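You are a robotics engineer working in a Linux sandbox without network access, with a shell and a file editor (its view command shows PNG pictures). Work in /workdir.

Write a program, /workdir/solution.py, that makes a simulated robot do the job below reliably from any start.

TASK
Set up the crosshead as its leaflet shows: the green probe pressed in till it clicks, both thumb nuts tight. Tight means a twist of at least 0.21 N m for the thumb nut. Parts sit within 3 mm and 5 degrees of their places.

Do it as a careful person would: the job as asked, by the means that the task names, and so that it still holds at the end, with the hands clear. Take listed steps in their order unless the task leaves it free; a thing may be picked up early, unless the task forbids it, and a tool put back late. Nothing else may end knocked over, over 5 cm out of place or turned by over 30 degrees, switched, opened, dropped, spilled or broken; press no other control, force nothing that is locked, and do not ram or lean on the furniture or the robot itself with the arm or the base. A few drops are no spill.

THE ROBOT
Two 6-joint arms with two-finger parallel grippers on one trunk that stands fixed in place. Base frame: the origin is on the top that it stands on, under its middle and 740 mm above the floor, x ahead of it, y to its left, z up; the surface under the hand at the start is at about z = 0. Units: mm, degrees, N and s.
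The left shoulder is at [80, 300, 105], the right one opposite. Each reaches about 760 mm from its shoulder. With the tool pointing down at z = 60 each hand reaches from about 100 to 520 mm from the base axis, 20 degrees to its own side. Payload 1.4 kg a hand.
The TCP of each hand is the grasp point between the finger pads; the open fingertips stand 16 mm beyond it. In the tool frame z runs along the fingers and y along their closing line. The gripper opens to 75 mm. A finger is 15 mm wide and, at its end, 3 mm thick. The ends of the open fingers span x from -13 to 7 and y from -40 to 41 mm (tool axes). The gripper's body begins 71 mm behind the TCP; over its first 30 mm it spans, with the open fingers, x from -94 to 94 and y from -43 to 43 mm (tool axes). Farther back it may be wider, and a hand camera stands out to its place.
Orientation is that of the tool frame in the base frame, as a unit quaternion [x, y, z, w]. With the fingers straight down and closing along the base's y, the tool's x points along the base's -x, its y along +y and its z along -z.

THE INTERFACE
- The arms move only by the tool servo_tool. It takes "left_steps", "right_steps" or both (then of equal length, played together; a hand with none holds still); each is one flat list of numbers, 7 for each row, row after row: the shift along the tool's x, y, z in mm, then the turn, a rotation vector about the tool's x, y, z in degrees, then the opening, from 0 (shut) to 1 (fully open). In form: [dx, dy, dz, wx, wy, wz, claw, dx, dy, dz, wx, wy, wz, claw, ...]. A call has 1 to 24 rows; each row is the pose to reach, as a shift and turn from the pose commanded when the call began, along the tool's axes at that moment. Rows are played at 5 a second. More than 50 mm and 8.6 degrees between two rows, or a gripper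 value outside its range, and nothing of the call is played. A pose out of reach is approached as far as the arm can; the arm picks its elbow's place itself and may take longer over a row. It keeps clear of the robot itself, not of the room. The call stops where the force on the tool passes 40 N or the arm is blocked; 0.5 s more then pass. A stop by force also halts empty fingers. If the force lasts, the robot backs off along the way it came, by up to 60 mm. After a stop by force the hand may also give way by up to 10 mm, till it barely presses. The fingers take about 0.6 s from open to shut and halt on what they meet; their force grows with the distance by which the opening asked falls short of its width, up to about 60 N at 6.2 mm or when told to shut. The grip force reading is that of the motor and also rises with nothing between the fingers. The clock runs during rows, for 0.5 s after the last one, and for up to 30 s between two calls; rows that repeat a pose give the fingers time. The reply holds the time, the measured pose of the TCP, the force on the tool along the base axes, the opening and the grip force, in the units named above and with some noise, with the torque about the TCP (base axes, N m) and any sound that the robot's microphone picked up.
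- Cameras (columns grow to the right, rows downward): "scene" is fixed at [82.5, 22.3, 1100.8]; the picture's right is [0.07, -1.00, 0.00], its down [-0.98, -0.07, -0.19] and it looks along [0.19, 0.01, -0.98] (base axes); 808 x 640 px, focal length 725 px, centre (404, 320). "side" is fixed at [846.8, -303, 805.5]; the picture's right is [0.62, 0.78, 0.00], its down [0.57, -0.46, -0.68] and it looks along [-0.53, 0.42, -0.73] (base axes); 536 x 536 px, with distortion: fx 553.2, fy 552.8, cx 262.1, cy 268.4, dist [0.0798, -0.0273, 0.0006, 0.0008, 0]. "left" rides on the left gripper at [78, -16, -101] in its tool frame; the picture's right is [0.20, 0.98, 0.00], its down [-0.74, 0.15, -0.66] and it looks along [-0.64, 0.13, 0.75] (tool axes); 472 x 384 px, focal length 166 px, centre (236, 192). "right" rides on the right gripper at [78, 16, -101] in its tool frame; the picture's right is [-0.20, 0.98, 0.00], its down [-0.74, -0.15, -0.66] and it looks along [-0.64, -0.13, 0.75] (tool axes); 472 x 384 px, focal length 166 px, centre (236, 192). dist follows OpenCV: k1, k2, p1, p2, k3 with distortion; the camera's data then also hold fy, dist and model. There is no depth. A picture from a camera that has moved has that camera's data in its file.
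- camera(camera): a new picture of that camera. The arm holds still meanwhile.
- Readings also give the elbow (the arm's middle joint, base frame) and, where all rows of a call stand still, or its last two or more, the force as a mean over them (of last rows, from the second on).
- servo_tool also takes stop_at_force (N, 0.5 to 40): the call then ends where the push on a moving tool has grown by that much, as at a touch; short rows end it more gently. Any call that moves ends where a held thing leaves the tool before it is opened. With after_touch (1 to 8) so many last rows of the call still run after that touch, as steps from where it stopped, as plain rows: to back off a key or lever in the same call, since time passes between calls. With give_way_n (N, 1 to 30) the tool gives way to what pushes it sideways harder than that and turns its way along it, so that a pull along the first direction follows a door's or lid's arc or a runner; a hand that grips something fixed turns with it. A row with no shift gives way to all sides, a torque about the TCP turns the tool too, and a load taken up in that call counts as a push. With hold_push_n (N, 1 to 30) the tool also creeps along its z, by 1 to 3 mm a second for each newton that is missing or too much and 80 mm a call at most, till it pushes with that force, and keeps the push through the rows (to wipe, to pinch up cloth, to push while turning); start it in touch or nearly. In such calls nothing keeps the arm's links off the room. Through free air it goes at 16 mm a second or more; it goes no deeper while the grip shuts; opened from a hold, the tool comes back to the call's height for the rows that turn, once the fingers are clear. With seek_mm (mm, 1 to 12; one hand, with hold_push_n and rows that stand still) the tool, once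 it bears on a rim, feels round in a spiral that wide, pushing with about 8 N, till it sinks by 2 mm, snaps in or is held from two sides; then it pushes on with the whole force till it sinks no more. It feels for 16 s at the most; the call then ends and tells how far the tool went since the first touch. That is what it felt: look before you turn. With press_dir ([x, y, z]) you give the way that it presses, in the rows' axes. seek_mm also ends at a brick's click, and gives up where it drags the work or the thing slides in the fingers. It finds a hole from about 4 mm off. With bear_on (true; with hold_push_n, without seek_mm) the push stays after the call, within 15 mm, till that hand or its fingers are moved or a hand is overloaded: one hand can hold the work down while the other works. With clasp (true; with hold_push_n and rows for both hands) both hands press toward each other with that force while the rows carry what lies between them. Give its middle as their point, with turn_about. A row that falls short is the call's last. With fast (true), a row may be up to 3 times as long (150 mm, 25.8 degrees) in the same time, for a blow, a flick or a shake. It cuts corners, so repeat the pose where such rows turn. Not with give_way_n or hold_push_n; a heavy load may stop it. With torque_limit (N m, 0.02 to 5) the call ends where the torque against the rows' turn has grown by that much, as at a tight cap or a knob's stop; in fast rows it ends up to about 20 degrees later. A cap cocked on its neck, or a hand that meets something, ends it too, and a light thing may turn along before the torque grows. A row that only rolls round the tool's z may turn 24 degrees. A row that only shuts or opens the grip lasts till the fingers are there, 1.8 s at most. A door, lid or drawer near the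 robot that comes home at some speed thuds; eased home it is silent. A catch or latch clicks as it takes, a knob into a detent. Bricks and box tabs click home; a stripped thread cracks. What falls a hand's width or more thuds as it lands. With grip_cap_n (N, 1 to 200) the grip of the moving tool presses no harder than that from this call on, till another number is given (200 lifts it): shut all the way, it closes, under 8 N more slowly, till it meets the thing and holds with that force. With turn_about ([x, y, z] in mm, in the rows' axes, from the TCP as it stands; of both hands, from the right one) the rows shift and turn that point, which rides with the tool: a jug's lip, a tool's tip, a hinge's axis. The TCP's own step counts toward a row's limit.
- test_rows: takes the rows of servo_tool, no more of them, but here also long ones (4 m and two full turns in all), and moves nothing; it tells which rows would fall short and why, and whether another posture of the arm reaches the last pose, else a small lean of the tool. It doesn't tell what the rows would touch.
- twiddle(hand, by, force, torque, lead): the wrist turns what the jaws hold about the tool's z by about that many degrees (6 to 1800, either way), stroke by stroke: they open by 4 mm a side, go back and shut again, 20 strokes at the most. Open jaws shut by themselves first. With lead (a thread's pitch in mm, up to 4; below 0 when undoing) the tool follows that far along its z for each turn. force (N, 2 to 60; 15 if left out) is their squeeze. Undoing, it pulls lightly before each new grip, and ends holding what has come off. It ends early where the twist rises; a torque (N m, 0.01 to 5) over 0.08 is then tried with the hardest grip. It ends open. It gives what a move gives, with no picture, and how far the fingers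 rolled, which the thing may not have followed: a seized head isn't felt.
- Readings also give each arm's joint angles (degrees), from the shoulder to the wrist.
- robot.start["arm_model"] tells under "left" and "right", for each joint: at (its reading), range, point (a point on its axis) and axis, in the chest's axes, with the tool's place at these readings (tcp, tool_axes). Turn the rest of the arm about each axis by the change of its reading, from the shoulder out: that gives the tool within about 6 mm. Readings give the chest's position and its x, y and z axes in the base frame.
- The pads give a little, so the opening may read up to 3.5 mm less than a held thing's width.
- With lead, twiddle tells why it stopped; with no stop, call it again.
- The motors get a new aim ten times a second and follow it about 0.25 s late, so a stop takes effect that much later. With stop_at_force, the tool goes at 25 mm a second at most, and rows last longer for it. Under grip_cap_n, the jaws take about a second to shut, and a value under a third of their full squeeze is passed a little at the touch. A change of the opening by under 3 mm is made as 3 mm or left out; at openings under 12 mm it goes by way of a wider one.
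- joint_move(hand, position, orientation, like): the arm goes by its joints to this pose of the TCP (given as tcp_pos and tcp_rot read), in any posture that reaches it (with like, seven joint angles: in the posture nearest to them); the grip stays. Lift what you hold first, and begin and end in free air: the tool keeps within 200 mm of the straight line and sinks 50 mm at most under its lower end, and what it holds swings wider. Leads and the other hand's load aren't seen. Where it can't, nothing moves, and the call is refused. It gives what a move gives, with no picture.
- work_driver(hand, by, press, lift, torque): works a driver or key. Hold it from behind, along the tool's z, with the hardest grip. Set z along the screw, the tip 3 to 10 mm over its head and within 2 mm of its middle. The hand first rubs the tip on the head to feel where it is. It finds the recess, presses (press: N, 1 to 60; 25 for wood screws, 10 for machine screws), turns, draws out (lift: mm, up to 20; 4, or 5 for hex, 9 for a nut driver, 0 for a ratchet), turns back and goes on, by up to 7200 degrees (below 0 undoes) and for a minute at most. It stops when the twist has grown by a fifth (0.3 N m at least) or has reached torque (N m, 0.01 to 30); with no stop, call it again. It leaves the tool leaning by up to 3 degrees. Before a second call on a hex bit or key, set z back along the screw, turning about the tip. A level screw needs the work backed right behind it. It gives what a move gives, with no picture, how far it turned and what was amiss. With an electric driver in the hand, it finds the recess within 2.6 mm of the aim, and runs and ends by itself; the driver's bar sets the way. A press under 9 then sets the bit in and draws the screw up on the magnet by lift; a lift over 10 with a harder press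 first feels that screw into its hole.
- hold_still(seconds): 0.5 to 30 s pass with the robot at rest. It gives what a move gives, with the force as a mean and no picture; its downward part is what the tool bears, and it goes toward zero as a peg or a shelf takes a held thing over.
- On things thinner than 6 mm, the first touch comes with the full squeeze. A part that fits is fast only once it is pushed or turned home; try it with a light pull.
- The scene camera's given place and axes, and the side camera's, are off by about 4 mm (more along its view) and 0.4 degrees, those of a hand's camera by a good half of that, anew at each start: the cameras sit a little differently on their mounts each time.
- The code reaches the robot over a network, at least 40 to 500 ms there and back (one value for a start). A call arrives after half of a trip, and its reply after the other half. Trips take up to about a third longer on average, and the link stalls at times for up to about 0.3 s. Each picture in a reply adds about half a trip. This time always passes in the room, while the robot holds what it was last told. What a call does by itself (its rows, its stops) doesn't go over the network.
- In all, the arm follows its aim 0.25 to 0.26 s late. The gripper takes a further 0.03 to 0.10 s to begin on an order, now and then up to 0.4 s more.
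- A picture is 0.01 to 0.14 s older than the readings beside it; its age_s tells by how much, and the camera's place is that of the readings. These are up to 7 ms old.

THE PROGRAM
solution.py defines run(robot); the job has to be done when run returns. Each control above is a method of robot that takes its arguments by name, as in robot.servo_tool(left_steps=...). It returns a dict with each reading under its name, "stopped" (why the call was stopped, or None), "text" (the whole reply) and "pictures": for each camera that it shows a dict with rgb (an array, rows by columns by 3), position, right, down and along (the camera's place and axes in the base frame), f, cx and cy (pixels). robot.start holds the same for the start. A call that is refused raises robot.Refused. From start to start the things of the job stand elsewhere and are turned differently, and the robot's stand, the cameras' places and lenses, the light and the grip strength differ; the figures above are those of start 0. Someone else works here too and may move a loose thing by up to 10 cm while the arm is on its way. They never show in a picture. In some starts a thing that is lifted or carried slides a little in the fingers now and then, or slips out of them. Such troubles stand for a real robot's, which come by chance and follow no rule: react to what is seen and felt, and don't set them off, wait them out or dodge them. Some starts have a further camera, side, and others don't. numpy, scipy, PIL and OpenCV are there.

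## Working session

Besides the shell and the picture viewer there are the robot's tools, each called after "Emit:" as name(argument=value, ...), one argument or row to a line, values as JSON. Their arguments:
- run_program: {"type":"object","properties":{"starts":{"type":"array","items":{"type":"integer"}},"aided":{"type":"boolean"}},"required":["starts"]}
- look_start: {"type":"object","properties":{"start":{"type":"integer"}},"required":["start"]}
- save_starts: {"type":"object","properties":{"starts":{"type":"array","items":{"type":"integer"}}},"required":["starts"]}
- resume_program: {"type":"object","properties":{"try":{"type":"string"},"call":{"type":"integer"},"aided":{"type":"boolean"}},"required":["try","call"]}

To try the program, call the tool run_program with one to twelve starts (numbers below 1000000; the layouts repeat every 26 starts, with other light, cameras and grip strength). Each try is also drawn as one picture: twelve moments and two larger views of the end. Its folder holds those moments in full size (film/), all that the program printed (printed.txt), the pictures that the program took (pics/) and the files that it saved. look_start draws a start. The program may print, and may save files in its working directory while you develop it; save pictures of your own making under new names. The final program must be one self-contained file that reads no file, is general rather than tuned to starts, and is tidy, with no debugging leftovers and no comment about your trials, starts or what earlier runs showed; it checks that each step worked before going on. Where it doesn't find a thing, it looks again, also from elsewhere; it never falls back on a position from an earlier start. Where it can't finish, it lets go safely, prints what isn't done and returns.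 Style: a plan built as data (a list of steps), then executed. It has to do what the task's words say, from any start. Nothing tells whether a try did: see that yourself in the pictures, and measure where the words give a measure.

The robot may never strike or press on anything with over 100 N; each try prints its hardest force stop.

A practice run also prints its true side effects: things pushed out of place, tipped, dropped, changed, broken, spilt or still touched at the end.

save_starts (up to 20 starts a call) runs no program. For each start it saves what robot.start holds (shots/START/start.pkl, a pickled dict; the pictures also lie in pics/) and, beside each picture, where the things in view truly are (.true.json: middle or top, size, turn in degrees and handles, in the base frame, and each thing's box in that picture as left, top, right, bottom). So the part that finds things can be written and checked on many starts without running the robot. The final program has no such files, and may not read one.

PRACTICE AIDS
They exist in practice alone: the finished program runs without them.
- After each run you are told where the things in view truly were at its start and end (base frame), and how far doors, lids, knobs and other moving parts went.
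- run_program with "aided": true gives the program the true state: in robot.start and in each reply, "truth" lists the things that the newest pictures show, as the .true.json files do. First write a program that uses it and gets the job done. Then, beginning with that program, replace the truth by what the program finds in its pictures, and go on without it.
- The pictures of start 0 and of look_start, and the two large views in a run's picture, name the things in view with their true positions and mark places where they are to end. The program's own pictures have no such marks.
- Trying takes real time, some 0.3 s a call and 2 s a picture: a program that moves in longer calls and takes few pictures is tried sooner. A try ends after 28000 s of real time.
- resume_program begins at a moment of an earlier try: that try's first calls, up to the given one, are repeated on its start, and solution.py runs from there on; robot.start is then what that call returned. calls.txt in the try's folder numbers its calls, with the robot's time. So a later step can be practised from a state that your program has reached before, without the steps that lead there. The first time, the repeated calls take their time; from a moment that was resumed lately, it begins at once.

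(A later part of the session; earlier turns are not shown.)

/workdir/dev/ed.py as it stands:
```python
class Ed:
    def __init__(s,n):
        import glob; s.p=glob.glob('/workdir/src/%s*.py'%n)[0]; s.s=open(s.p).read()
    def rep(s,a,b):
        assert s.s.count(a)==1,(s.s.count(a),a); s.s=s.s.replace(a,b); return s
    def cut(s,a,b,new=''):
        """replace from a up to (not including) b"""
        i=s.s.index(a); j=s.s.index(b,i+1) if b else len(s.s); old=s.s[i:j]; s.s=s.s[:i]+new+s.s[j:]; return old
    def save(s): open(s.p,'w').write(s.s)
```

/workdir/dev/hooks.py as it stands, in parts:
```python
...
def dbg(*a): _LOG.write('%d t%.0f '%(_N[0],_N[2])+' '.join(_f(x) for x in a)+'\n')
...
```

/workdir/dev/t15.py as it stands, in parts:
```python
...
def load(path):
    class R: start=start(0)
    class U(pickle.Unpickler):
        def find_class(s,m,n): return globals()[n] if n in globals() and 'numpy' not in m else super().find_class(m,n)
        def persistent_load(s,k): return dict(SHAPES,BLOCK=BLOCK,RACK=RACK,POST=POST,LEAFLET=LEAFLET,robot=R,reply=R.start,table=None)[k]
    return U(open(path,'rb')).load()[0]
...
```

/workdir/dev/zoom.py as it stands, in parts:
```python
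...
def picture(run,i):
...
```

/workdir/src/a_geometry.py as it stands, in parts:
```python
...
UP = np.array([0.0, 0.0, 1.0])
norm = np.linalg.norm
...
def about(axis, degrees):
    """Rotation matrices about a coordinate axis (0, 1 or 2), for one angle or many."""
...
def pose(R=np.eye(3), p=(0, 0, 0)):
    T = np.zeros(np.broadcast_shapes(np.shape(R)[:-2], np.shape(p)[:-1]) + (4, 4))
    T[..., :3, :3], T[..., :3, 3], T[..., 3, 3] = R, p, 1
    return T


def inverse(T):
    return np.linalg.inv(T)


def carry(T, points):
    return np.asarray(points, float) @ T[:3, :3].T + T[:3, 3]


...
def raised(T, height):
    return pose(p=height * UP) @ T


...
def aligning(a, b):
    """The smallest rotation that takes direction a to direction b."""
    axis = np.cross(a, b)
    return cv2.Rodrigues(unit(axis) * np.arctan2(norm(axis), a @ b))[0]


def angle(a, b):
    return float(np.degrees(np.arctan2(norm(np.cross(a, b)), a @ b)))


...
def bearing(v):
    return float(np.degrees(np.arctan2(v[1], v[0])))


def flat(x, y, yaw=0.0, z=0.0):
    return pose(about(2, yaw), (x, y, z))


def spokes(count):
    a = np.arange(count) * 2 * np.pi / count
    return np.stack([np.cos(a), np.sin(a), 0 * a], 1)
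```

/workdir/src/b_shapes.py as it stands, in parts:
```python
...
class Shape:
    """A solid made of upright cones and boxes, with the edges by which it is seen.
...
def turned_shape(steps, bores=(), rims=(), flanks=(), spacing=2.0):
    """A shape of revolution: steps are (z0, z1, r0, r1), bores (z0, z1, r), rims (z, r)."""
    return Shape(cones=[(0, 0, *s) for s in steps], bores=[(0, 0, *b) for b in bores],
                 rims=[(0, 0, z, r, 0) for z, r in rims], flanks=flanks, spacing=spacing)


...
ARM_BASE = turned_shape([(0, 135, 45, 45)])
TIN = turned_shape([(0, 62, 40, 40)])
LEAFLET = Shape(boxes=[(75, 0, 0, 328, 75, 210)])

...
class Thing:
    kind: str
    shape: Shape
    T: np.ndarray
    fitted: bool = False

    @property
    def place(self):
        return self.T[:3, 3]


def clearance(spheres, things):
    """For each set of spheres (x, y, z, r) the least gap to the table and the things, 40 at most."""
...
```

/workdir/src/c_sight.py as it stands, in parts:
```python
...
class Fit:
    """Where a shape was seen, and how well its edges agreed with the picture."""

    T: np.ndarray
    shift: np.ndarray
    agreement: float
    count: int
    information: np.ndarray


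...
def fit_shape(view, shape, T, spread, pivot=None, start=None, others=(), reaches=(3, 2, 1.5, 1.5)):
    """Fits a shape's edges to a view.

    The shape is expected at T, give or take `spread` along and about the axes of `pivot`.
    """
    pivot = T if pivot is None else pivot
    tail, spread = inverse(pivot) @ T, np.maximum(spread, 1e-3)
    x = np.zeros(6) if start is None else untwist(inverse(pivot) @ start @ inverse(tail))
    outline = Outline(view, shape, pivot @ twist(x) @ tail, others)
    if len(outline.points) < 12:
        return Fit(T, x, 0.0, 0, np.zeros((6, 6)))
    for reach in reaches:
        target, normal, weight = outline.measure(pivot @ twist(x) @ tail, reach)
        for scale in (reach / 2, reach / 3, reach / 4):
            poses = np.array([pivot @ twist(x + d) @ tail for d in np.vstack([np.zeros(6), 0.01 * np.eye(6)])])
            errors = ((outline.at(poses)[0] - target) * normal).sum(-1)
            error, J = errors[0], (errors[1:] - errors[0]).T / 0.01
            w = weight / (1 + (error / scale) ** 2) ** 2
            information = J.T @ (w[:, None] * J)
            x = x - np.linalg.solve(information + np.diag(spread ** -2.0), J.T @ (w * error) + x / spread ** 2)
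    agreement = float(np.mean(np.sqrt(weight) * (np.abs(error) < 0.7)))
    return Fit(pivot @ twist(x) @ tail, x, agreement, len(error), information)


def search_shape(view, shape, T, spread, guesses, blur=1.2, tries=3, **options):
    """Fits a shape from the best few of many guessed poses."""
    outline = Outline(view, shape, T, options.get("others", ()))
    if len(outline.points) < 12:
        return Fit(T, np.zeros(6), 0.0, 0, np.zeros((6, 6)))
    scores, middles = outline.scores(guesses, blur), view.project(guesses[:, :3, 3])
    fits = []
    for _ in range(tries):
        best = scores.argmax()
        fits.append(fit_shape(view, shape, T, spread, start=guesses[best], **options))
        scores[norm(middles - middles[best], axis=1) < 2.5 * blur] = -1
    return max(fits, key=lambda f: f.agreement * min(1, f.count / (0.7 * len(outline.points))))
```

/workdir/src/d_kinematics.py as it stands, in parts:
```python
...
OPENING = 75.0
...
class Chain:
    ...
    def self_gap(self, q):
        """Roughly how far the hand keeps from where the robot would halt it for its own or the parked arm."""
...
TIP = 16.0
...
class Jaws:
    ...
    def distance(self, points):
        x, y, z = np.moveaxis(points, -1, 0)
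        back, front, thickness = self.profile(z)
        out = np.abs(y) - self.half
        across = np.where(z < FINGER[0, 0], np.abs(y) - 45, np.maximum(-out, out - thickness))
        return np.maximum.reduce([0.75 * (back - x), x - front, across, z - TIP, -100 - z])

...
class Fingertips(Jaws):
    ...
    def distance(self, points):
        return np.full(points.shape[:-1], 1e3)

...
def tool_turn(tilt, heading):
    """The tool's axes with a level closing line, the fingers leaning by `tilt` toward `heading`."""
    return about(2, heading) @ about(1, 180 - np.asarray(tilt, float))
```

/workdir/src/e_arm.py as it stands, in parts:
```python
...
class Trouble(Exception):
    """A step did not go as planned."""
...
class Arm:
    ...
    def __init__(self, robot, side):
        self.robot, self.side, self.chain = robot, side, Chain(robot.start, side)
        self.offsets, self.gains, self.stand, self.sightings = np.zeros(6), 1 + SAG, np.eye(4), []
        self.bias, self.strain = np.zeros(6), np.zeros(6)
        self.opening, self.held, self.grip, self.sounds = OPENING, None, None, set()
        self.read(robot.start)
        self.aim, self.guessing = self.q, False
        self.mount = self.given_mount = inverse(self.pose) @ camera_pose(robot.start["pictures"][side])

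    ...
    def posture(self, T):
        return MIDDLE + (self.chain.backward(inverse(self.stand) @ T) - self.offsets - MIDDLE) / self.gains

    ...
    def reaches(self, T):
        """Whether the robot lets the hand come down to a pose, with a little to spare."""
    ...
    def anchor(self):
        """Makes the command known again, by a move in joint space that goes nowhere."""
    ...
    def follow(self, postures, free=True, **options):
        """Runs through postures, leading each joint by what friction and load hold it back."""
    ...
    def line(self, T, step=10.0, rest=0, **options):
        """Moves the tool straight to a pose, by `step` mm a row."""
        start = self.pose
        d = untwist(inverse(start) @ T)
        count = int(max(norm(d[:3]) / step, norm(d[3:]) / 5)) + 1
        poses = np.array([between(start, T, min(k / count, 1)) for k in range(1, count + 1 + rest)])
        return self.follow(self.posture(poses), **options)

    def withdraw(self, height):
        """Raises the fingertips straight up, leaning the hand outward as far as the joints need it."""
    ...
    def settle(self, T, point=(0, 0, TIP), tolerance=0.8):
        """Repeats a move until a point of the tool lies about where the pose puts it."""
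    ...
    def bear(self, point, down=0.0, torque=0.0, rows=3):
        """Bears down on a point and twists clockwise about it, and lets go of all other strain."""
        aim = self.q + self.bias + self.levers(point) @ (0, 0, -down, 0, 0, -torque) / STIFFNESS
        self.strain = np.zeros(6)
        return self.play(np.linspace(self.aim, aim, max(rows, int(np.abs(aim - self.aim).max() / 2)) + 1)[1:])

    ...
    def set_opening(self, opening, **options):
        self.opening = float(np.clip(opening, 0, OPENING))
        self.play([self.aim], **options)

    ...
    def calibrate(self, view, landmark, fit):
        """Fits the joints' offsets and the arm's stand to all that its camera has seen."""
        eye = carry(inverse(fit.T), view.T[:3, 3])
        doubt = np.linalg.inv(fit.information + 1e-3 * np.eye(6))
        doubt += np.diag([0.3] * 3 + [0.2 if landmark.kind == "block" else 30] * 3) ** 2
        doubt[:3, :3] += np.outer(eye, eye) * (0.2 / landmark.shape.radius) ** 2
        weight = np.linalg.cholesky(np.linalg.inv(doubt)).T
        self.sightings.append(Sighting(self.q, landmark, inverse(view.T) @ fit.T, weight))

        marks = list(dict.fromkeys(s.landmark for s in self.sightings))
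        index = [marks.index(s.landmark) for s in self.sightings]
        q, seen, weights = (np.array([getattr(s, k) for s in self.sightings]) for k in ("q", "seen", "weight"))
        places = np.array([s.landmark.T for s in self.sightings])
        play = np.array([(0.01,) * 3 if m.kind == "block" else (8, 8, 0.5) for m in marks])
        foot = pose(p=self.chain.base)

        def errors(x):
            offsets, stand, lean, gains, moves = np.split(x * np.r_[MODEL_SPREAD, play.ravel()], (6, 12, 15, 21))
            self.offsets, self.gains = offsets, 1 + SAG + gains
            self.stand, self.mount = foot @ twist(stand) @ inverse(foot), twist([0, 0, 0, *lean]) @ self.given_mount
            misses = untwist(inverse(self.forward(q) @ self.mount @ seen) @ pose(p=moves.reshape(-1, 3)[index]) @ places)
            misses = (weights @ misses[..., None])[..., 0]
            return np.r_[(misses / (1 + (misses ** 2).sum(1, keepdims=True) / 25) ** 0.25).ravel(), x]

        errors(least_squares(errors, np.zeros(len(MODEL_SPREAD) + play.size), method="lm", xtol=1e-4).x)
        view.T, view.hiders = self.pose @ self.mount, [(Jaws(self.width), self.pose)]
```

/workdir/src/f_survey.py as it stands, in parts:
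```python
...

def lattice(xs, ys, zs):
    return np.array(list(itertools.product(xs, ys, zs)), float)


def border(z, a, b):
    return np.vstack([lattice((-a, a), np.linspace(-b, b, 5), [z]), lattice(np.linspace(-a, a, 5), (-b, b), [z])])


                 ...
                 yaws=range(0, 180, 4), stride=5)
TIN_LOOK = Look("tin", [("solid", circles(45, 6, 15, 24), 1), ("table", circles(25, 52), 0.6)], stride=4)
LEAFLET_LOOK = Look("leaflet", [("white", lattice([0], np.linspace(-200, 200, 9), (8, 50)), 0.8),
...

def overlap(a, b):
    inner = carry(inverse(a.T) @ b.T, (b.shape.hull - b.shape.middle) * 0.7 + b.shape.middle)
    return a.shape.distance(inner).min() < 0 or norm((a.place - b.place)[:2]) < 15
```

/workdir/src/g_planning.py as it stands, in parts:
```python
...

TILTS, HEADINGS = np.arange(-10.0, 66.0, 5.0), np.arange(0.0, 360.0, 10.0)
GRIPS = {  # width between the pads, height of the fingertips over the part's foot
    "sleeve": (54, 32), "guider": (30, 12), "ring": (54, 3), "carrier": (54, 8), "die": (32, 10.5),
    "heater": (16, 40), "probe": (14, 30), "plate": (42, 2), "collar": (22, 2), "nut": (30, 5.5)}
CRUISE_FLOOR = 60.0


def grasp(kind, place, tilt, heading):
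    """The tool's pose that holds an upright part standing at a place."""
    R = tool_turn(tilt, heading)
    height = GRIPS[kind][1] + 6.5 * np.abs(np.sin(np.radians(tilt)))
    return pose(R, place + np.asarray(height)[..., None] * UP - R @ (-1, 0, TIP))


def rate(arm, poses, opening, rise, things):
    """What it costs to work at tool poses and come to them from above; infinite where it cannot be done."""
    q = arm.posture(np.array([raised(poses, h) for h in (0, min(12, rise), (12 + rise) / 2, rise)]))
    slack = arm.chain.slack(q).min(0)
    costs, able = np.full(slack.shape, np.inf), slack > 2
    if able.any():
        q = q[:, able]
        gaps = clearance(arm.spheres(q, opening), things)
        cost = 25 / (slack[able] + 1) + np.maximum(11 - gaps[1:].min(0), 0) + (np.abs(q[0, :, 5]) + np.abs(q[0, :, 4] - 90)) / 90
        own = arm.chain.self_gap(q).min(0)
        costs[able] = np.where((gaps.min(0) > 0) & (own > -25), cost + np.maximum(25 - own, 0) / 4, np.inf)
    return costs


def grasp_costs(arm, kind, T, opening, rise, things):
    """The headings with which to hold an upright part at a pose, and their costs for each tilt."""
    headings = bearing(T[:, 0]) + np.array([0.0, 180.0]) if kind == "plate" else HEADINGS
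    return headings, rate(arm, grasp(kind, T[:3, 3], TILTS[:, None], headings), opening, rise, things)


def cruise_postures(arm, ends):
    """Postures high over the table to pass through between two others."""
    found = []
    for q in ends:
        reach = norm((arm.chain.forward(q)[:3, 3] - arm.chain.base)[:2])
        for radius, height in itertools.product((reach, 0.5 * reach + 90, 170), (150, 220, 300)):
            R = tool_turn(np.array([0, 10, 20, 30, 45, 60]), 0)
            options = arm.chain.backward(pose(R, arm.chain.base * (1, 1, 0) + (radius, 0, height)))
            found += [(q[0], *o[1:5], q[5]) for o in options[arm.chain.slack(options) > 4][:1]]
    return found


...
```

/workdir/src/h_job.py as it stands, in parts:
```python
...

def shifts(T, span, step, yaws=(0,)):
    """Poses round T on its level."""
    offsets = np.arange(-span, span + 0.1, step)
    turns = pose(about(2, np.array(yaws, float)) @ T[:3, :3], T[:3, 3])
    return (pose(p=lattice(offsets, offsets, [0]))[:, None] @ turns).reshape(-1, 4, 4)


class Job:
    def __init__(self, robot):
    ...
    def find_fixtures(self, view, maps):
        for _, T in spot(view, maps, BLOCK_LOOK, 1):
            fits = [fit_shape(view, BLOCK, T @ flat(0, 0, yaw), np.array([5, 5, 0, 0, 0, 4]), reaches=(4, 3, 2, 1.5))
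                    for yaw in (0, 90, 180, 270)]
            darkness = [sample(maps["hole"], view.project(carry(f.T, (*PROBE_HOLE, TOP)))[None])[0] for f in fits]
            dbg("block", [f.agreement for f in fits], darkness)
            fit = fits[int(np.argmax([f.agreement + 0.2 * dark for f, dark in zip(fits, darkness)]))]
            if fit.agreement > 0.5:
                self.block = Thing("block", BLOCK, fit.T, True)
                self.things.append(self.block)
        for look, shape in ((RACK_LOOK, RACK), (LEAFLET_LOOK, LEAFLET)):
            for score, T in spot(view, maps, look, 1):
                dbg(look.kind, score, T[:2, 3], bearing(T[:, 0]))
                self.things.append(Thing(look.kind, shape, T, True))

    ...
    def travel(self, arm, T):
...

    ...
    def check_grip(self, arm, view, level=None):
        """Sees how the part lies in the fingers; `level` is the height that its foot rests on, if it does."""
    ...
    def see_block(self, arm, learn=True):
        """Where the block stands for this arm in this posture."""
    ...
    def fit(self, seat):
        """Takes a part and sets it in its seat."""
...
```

```bash
cd /workdir && cp -r src src_026 && cd dev && python - <<'E'
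from ed import Ed
e=Ed('a_')
e.rep('''def angle(a, b):''','''def level(T):
    """T stood upright about its origin."""
    return pose(aligning(T[:3, 2], UP) @ T[:3, :3], T[:3, 3])


def wrap(degrees):
    return (degrees + 180) % 360 - 180


def angle(a, b):''').save()

e=Ed('b_')
e.rep('TIN = turned_shape([(0, 62, 40, 40)])\n','')
e.rep('LEAFLET = Shape(boxes=[(75, 0, 0, 328, 75, 210)])','LEAFLET = Shape(boxes=[(2, 0, 0, 328, 2, 210), (70, 0, 0, 220, 70, 200)])')
e.rep('''    T: np.ndarray
    fitted: bool = False
''','''    T: np.ndarray
    fixed: bool = False
''').save()

e=Ed('c_')
e.rep('''    """Where a shape was seen, and how well its edges agreed with the picture."""

    T: np.ndarray
    shift: np.ndarray
''','''    """Where a shape and its pivot were seen, and how well its edges agreed with the picture."""

    T: np.ndarray
    pivot: np.ndarray
''')
e.rep('return Fit(T, x, 0.0, 0, np.zeros((6, 6)))','return Fit(T, pivot, 0.0, 0, np.zeros((6, 6)))')
e.rep('return Fit(pivot @ twist(x) @ tail, x, agreement,','return Fit(pivot @ twist(x) @ tail, pivot @ twist(x), agreement,')
e.rep('return Fit(T, np.zeros(6), 0.0, 0, np.zeros((6, 6)))','return Fit(T, T, 0.0, 0, np.zeros((6, 6)))')
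e.rep('''def search_shape(''','''def shifts(T, span, step, yaws=(0,)):
    """Poses round T on its level."""
    offsets = np.arange(-span, span + 0.1, step)
    turns = pose(about(2, np.array(yaws, float)) @ T[:3, :3], T[:3, 3])
    return (pose(p=lattice(offsets, offsets, [0]))[:, None] @ turns).reshape(-1, 4, 4)


def search_shape(''').save()

e=Ed('e_')
e.rep('eye = carry(inverse(fit.T), view.T[:3, 3])','eye = carry(inverse(fit.pivot), view.T[:3, 3])')
e.rep('inverse(view.T) @ fit.T, weight))','inverse(view.T) @ fit.pivot, weight))')
e.rep('''OPENING, None, None, set()
''','''OPENING, None, None, set()
        self.failures = []
''').save()

e=Ed('f_')
e.cut('TIN_LOOK','LEAFLET_LOOK')
lat=e.cut('def lattice','def border')
e.cut('def overlap',None,'''def overlap(a, b):
    """Whether two things stand too close to be both real."""
    inner = carry(inverse(a.T) @ b.T, (b.shape.hull - b.shape.middle) * 0.7 + b.shape.middle)
    return a.shape.distance(inner).min() < 0 or norm((a.place - b.place)[:2]) < (32 if a.kind == b.kind else 15)
''').save()
e=Ed('a_'); e.s+='\n\n'+lat.rstrip()+'\n'; e.save()

e=Ed('g_')
e.cut('TILTS, HEADINGS','def cruise_postures','''GRIPS = {  # width between the pads, height of the fingertips over the part's foot
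    "sleeve": (54, 32), "guider": (30, 12), "ring": (54, 3), "carrier": (54, 8), "die": (32, 10.5),
    "heater": (16, 40), "probe": (14, 30), "plate": (42, 2), "collar": (22, 2), "nut": (30, 5.5)}
OTHER_GRIPS = {"heater": [(0, 0, 6)], "plate": [(x, 0, 0) for x in (-38, -20, 20, 38)]}  # shifts of the fingertips
CRUISE_FLOOR = 70.0


def grasp(kind, place, tilt, heading):
    """The tool's pose that holds an upright part standing at a place."""
    R = tool_turn(tilt, heading)
    height = GRIPS[kind][1] + 6.5 * np.abs(np.sin(np.radians(tilt)))
    return pose(R, place + np.asarray(height)[..., None] * UP - R @ (-1, 0, TIP))


def grips(kind, fine, firm):
    """Poses of the tool in the frame of a part that it holds, and how awkward each is."""
    tilts = np.arange(-45, 68, 2.5) if fine else np.arange(-10, 66, 5.0)
    places = np.array([(0, 0, 0), *(() if firm else OTHER_GRIPS.get(kind, ()))], float)
    awkward = norm(places, axis=1)[:, None] / 6 + np.abs(tilts - 10) / 10 + np.maximum(-10 - tilts, 0) / 6
    return np.concatenate([grasp(kind, place, tilts, 0) for place in places]), awkward.ravel()


def stances(kind, T, step=5.0):
    """A part's frame, turned about the part's axis in each way in which level fingers can close on it."""
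    if kind == "plate" or T[2, 2] < 0.7:
        return T @ pose(about(2, np.array([0.0, 180.0])))
    return pose(about(2, np.arange(0, 360, step)), T[:3, 3])


def holding(stance, grip):
    """The tool's pose on a part. On a lying one the fingertips go down past its axis."""
    return pose(p=-2.5 * (1 - stance[..., 2:3, 2]) * UP) @ stance @ grip


def lift_height(thing):
    """How far the fingers rise from a grasp to stand clear over the part, and the part over its hole."""
    return max(thing.shape.height - GRIPS[thing.kind][1], min(thing.place[2], 36)) + 14


def rate(arm, poses, opening, rise, things):
    """What it costs to work at tool poses and come to them from above; infinite where it cannot be done."""
    q = arm.posture(np.array([raised(poses, h) for h in (0, min(12, rise), (12 + rise) / 2, rise)]))
    slack = arm.chain.slack(q).min(0)
    costs, able = np.full(slack.shape, np.inf), slack > 2
    if able.any():
        q = q[:, able]
        spheres = arm.spheres(q, opening)
        gaps, own = clearance(spheres, things), arm.chain.self_gap(q).min(0)
        gaps[0] = np.where(gaps[0] > 0, clearance(spheres[0][:, spheres[0, 0, :, 3] > 11], things), -1)
        cost = 25 / (slack[able] + 1) + np.maximum(11 - gaps.min(0), 0) + np.maximum(25 - own, 0) / 4
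        cost += (np.abs(q[0, :, 5]) + np.abs(q[0, :, 4] - 90)) / 90
        costs[able] = np.where((gaps.min(0) > 0) & (gaps[0] > 3) & (own > -25), cost, np.inf)
    for failed in arm.failures:
        alike = (poses[..., :3, :3] * failed[:3, :3]).sum((-1, -2)) > 2.8
        costs += 6 * (alike & (norm(poses[..., :3, 3] - failed[:3, 3], axis=-1) < 70))
    return costs


class Site:
    """The ways in which an arm can hold a part in one place: a cost for each grip and each stance."""

    def __init__(self, arm, stands, holds, opening, rise, things):
        self.arm, self.stands, self.tools = arm, stands, holding(stands, holds[:, None])
        self.costs = rate(arm, self.tools, min(opening, OPENING), rise, things)

    def stance(self, grip):
        """The best stance for a grip; None if the robot refuses it, and then it is struck out."""
        best = self.costs[grip].argmin()
        if self.arm.reaches(self.tools[grip, best]):
            return self.stands[best]
        self.costs[grip, best] = np.inf
        return None


''').save()
E
cat > /workdir/src/h_work.py <<'E'
# ---------------------------------------------------------------- seating parts and turning nuts

PECKS = [(0, 0), (0, 0), (1.8, 0), (-1.8, 0), (0, 1.4), (0, -1.4), (3.6, 0), (-3.6, 0),
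         (1.8, 1.4), (-1.8, -1.4), (1.8, -1.4), (-1.8, 1.4)]
CLICKS = {"snap", "click"}
PITCH = 1.25    # of the studs' thread
NUT_GRIP = 7.0  # how much lower than for carrying a nut is gripped for turning
TIGHT = 0.5     # N m, well over the least that is asked, as it is felt through the joints


@dataclass(frozen=True)
class Seat:
    """Where a part belongs in the block's frame. The other heights count from there."""

    kind: str
    place: tuple
    entry: float       # where the part meets its hole or stud
    rise: float        # where it hangs clear over everything
    rest: float = 0.0  # where it comes to rest before it is pressed or screwed home

    def frame(self, block):
        return block @ flat(*self.place[:2], 90, self.place[2])


@dataclass
class Hold:
    """A way to move a part: the arm, the tool's pose in the part's frame, and the part's stance at either end."""

    cost: float
    arm: Arm
    thing: Thing
    grip: np.ndarray
    take: np.ndarray
    put: np.ndarray = None


class Insertion:
    """Brings a held part over its seat, finds the way in by light touches, and pushes it home."""

    def __init__(self, job, seat, hold):
        self.job, self.seat, self.arm, self.block = job, seat, hold.arm, job.block.T
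        self.turn = inverse(seat.frame(self.block)) @ hold.put

    @property
    def frame(self):
        return self.seat.frame(self.block) @ self.turn

    @property
    def foot(self):
        return carry(inverse(self.frame), self.arm.foot)

    def aim(self, x, y, height):
        return self.frame @ flat(x, y, 0, height) @ inverse(self.arm.grip)

    def look(self, learn=False):
        if self.arm.guessing:
            raise Trouble(f"the hand met something over the {self.seat.kind}'s seat")
        view, self.block = self.job.see_block(self.arm, learn)
        return view

    def touch(self, x, y, reach):
        """Comes down at an offset from the seat, and follows the part down for as long as it sinks."""
        arm, seat = self.arm, self.seat
        if self.foot[2] < seat.entry + 2:
            arm.line(self.aim(*self.foot[:2], seat.entry + 5), 6, free=False)
        if norm(self.foot[:2] - (x, y)) > 1.5:
            arm.line(self.aim(x, y, seat.entry + 5))
        arm.settle(self.aim(x, y, seat.entry + 2.5), arm.grip[:3, 3])
        dbg("above", x, y, self.foot - seat.entry * UP)
        arm.line(self.aim(x, y, seat.entry - reach), 2, free=False)
        dbg("peck", self.foot - seat.entry * UP, arm.load(arm.foot))
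        for _ in range(8):
            before = self.foot[2]
            if seat.rest + 1 < before < seat.entry - 3.5:
                stride = min(2 * (seat.entry - before), 20)
                arm.line(self.aim(*self.foot[:2], max(before - stride, seat.rest - 3)), 4, free=False)
            if before - self.foot[2] < 2:
                arm.bear(arm.foot, 5)
            dbg("sank", self.foot - seat.entry * UP, arm.load(arm.foot))
            if before - self.foot[2] < 0.7 or arm.guessing:
                break

    def rock(self):
        """Works a part that sticks on its way down, by leaning it round under a firmer push."""
        for side in [*spokes(4), 0 * UP]:
            if self.arm.bear(self.arm.foot + 25 * side, 11):
                break
            dbg("rocked", self.foot)
        self.arm.bear(self.arm.foot, 4)

    def press(self):
        """Pushes harder and harder till there is a click."""
        arm, point = self.arm, self.arm.foot
        for force in (8, 12, 16, 20, 24, 28, 31, 34, 37, 40, 43):
            if arm.sounds & CLICKS or arm.bear(point, force):
                break
            dbg("pressed", force, arm.foot - point, arm.load(point), arm.force)
        if not arm.sounds & CLICKS:
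            raise Trouble(f"the {self.seat.kind} does not click")

    def run(self):
        job, seat, arm = self.job, self.seat, self.arm
        job.travel(arm, self.aim(0, 0, seat.rise))
        job.check_grip(arm, self.look(learn=True))
        arm.line(self.aim(0, 0, seat.entry + 4), 4)
        self.look()
        arm.sounds.clear()
        depth = seat.entry - seat.rest
        beside = [(0, 4.2)] if depth < 4 else []
        for count, (x, y) in enumerate(beside + PECKS):
            self.touch(x, y, 3.5 if count else 4.5)
            view = self.look()
            if seat.rest + 3 < self.foot[2] < seat.entry - 5:
                self.rock()
                view = self.look()
            dbg("stopped at", self.foot)
            if count >= len(beside) and (self.foot[2] < seat.rest + min(3.5, depth / 2) or arm.sounds & CLICKS):
                break
            job.check_grip(arm, view, self.frame[2, 3] + seat.entry if abs(self.foot[2] - seat.entry) < 5 else None)
            dbg("slid", self.foot - seat.entry * UP)
        else:
            raise Trouble(f"the {seat.kind} does not go in")
        if seat.kind == "probe":
            self.press()
        arm.bear(arm.foot, 1)
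        dbg("seat", seat.kind, self.foot)


class Wrench:
    """A hand that stands over a nut and turns it in strokes about the upright, between two headings."""

    def __init__(self, arm, place, tilt, first, last):
        self.arm, self.place, self.tilt, self.first, self.last = arm, place, tilt, first, last
        self.middle = (first + last) / 2

    @property
    def heading(self):
        return self.middle + wrap(bearing(self.arm.pose[:, 1]) - 90 - self.middle)

    @property
    def twist(self):
        return -self.arm.load(self.place)[5]

    def swing(self, heading, pace):
        headings = np.linspace(self.heading, heading, int(abs(heading - self.heading) / pace) + 2)[1:]
        return self.arm.follow(self.arm.posture(grasp("nut", self.place, self.tilt, headings)), free=False, fast=True)

    def swing_open(self, heading):
        self.arm.set_opening(46)
        if self.arm.guessing:
            self.arm.anchor()
        if self.swing(heading, 22):
            raise Trouble("the hand met something by the nut")

    def regrip(self, force):
        """Lets go, swings back to the stroke's beginning and grips with a force."""
        self.swing_open(self.first)
        self.arm.settle(grasp("nut", self.place, self.tilt, self.first), tolerance=1.5)
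        self.arm.set_opening(0, grip_cap_n=force)
        if not 25 < self.arm.width < 32:
            raise Trouble("the fingers missed the nut")

    def turn(self, degrees, pace):
        """Turns clockwise as far as asked or as the stroke goes; returns how far."""
        before = self.heading
        self.swing(max(before - degrees, self.last), pace)
        return before - self.heading

    def snug(self, torque):
        """Turns on with a grip that slides before it harms the thread; returns whether the twist rose that high."""
        self.regrip(30)
        while self.heading > self.last + 10:
            self.turn(40, 7)
            dbg("snug", self.heading, self.twist, self.arm.width, self.arm.reply[self.arm.side + "_wrist_torque"][2])
            if self.arm.guessing or self.twist > torque:
                return True
        return False

    def holds(self, torque):
        """Whether the nut comes to stand under a twist."""
        self.regrip(200)
        still = 0
        for _ in range(14):
            before = self.heading
            if self.arm.bear(self.place, 0, torque, rows=2):
                return False
            dbg("twist", torque, before - self.heading, self.arm.width, self.twist, self.arm.reply[self.arm.side + "_wrist_torque"][2])
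            still = still + 1 if before - self.heading < 0.6 and self.twist > 0.8 * torque else 0
            if still == 3:
                break
        self.arm.bear(self.place)
        return still == 3

    def leave(self):
        self.swing_open(self.middle)
        self.arm.withdraw(30)
E
git -C /workdir status >/dev/null 2>&1 || true; mv /workdir/src/h_job.py /workdir/src/i_job.py; grep -n "STOPPED" /workdir/runs/026_start4/log.txt | head; grep -E "pressed" /workdir/runs/026_start[03]/log.txt | sed -E 's/ +/ /g' | cut -c1-170
```

```text
130:88 t120 STOPPED stopped in row 3 (right hand): the force on the tool passed its limit at 53 N (the readings are from after the stop); the commanded pose is now the measured one
/workdir/runs/026_start0/log.txt:328 t426 pressed 8 [-0.93 -0.2 -0.86] [-0.2 0.03 -7.75 0.01 -0.06 0.03] [-0.5 -0.3 8.1]
/workdir/runs/026_start0/log.txt:329 t427 pressed 12 [-3.24 -0.25 -1.96] [ -0.15 0.33 -12.46 -0.08 -0.23 -0.03] [-0.6 1.5 11.7]
/workdir/runs/026_start0/log.txt:330 t428 pressed 16 [-4.09 -0.05 -3.44] [ -0.71 0.2 -15.47 -0.03 -0.15 -0. ] [ 1.4 -0.4 14.6]
/workdir/runs/026_start0/log.txt:331 t429 pressed 20 [-5.7 0.21 -6.23] [ -0.64 0.57 -18.7 -0.07 -0.07 -0.04] [ 0.8 -0.2 16.1]
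/workdir/runs/026_start0/log.txt:332 t431 pressed 24 [-7.66 1.23 -9.2 ] [ -0.04 -0.05 -22.3 0.08 0.15 0.04] [ 2.3 0.1 23.1]
/workdir/runs/026_start0/log.txt:333 t432 pressed 28 [ -8.92 0.93 -16.63] [ -2.07 1.19 -22.53 0. 0.19 -0.04] [ 3.7 -2.1 22.9]
/workdir/runs/026_start3/log.txt:337 t408 pressed 8 [-0.74 -0.19 -1.18] [-0.1 -0.36 -7.94 0.1 -0.09 0.08] [0.7 0.4 7.2]
/workdir/runs/026_start3/log.txt:338 t409 pressed 12 [-0.79 -1.7 -3.36] [ -0.53 0.48 -11.25 -0.13 -0.04 -0.09] [-0.1 -3.4 8.7]
/workdir/runs/026_start3/log.txt:339 t410 pressed 16 [-0.98 -1.86 -4.39] [ 0.04 0.21 -15.45 -0.09 0.08 -0.05] [-0.5 2.2 15.8]
/workdir/runs/026_start3/log.txt:340 t411 pressed 20 [ -1.79 -2.98 -12. ] [ -0.88 -0.77 -17.43 0.05 0.06 -0.01] [ 0.2 4.1 17.6]Traceback (most recent call last):
  File "<stdin>", line 60, in <module>
AttributeError: 'str' object has no attribute 'save'
```

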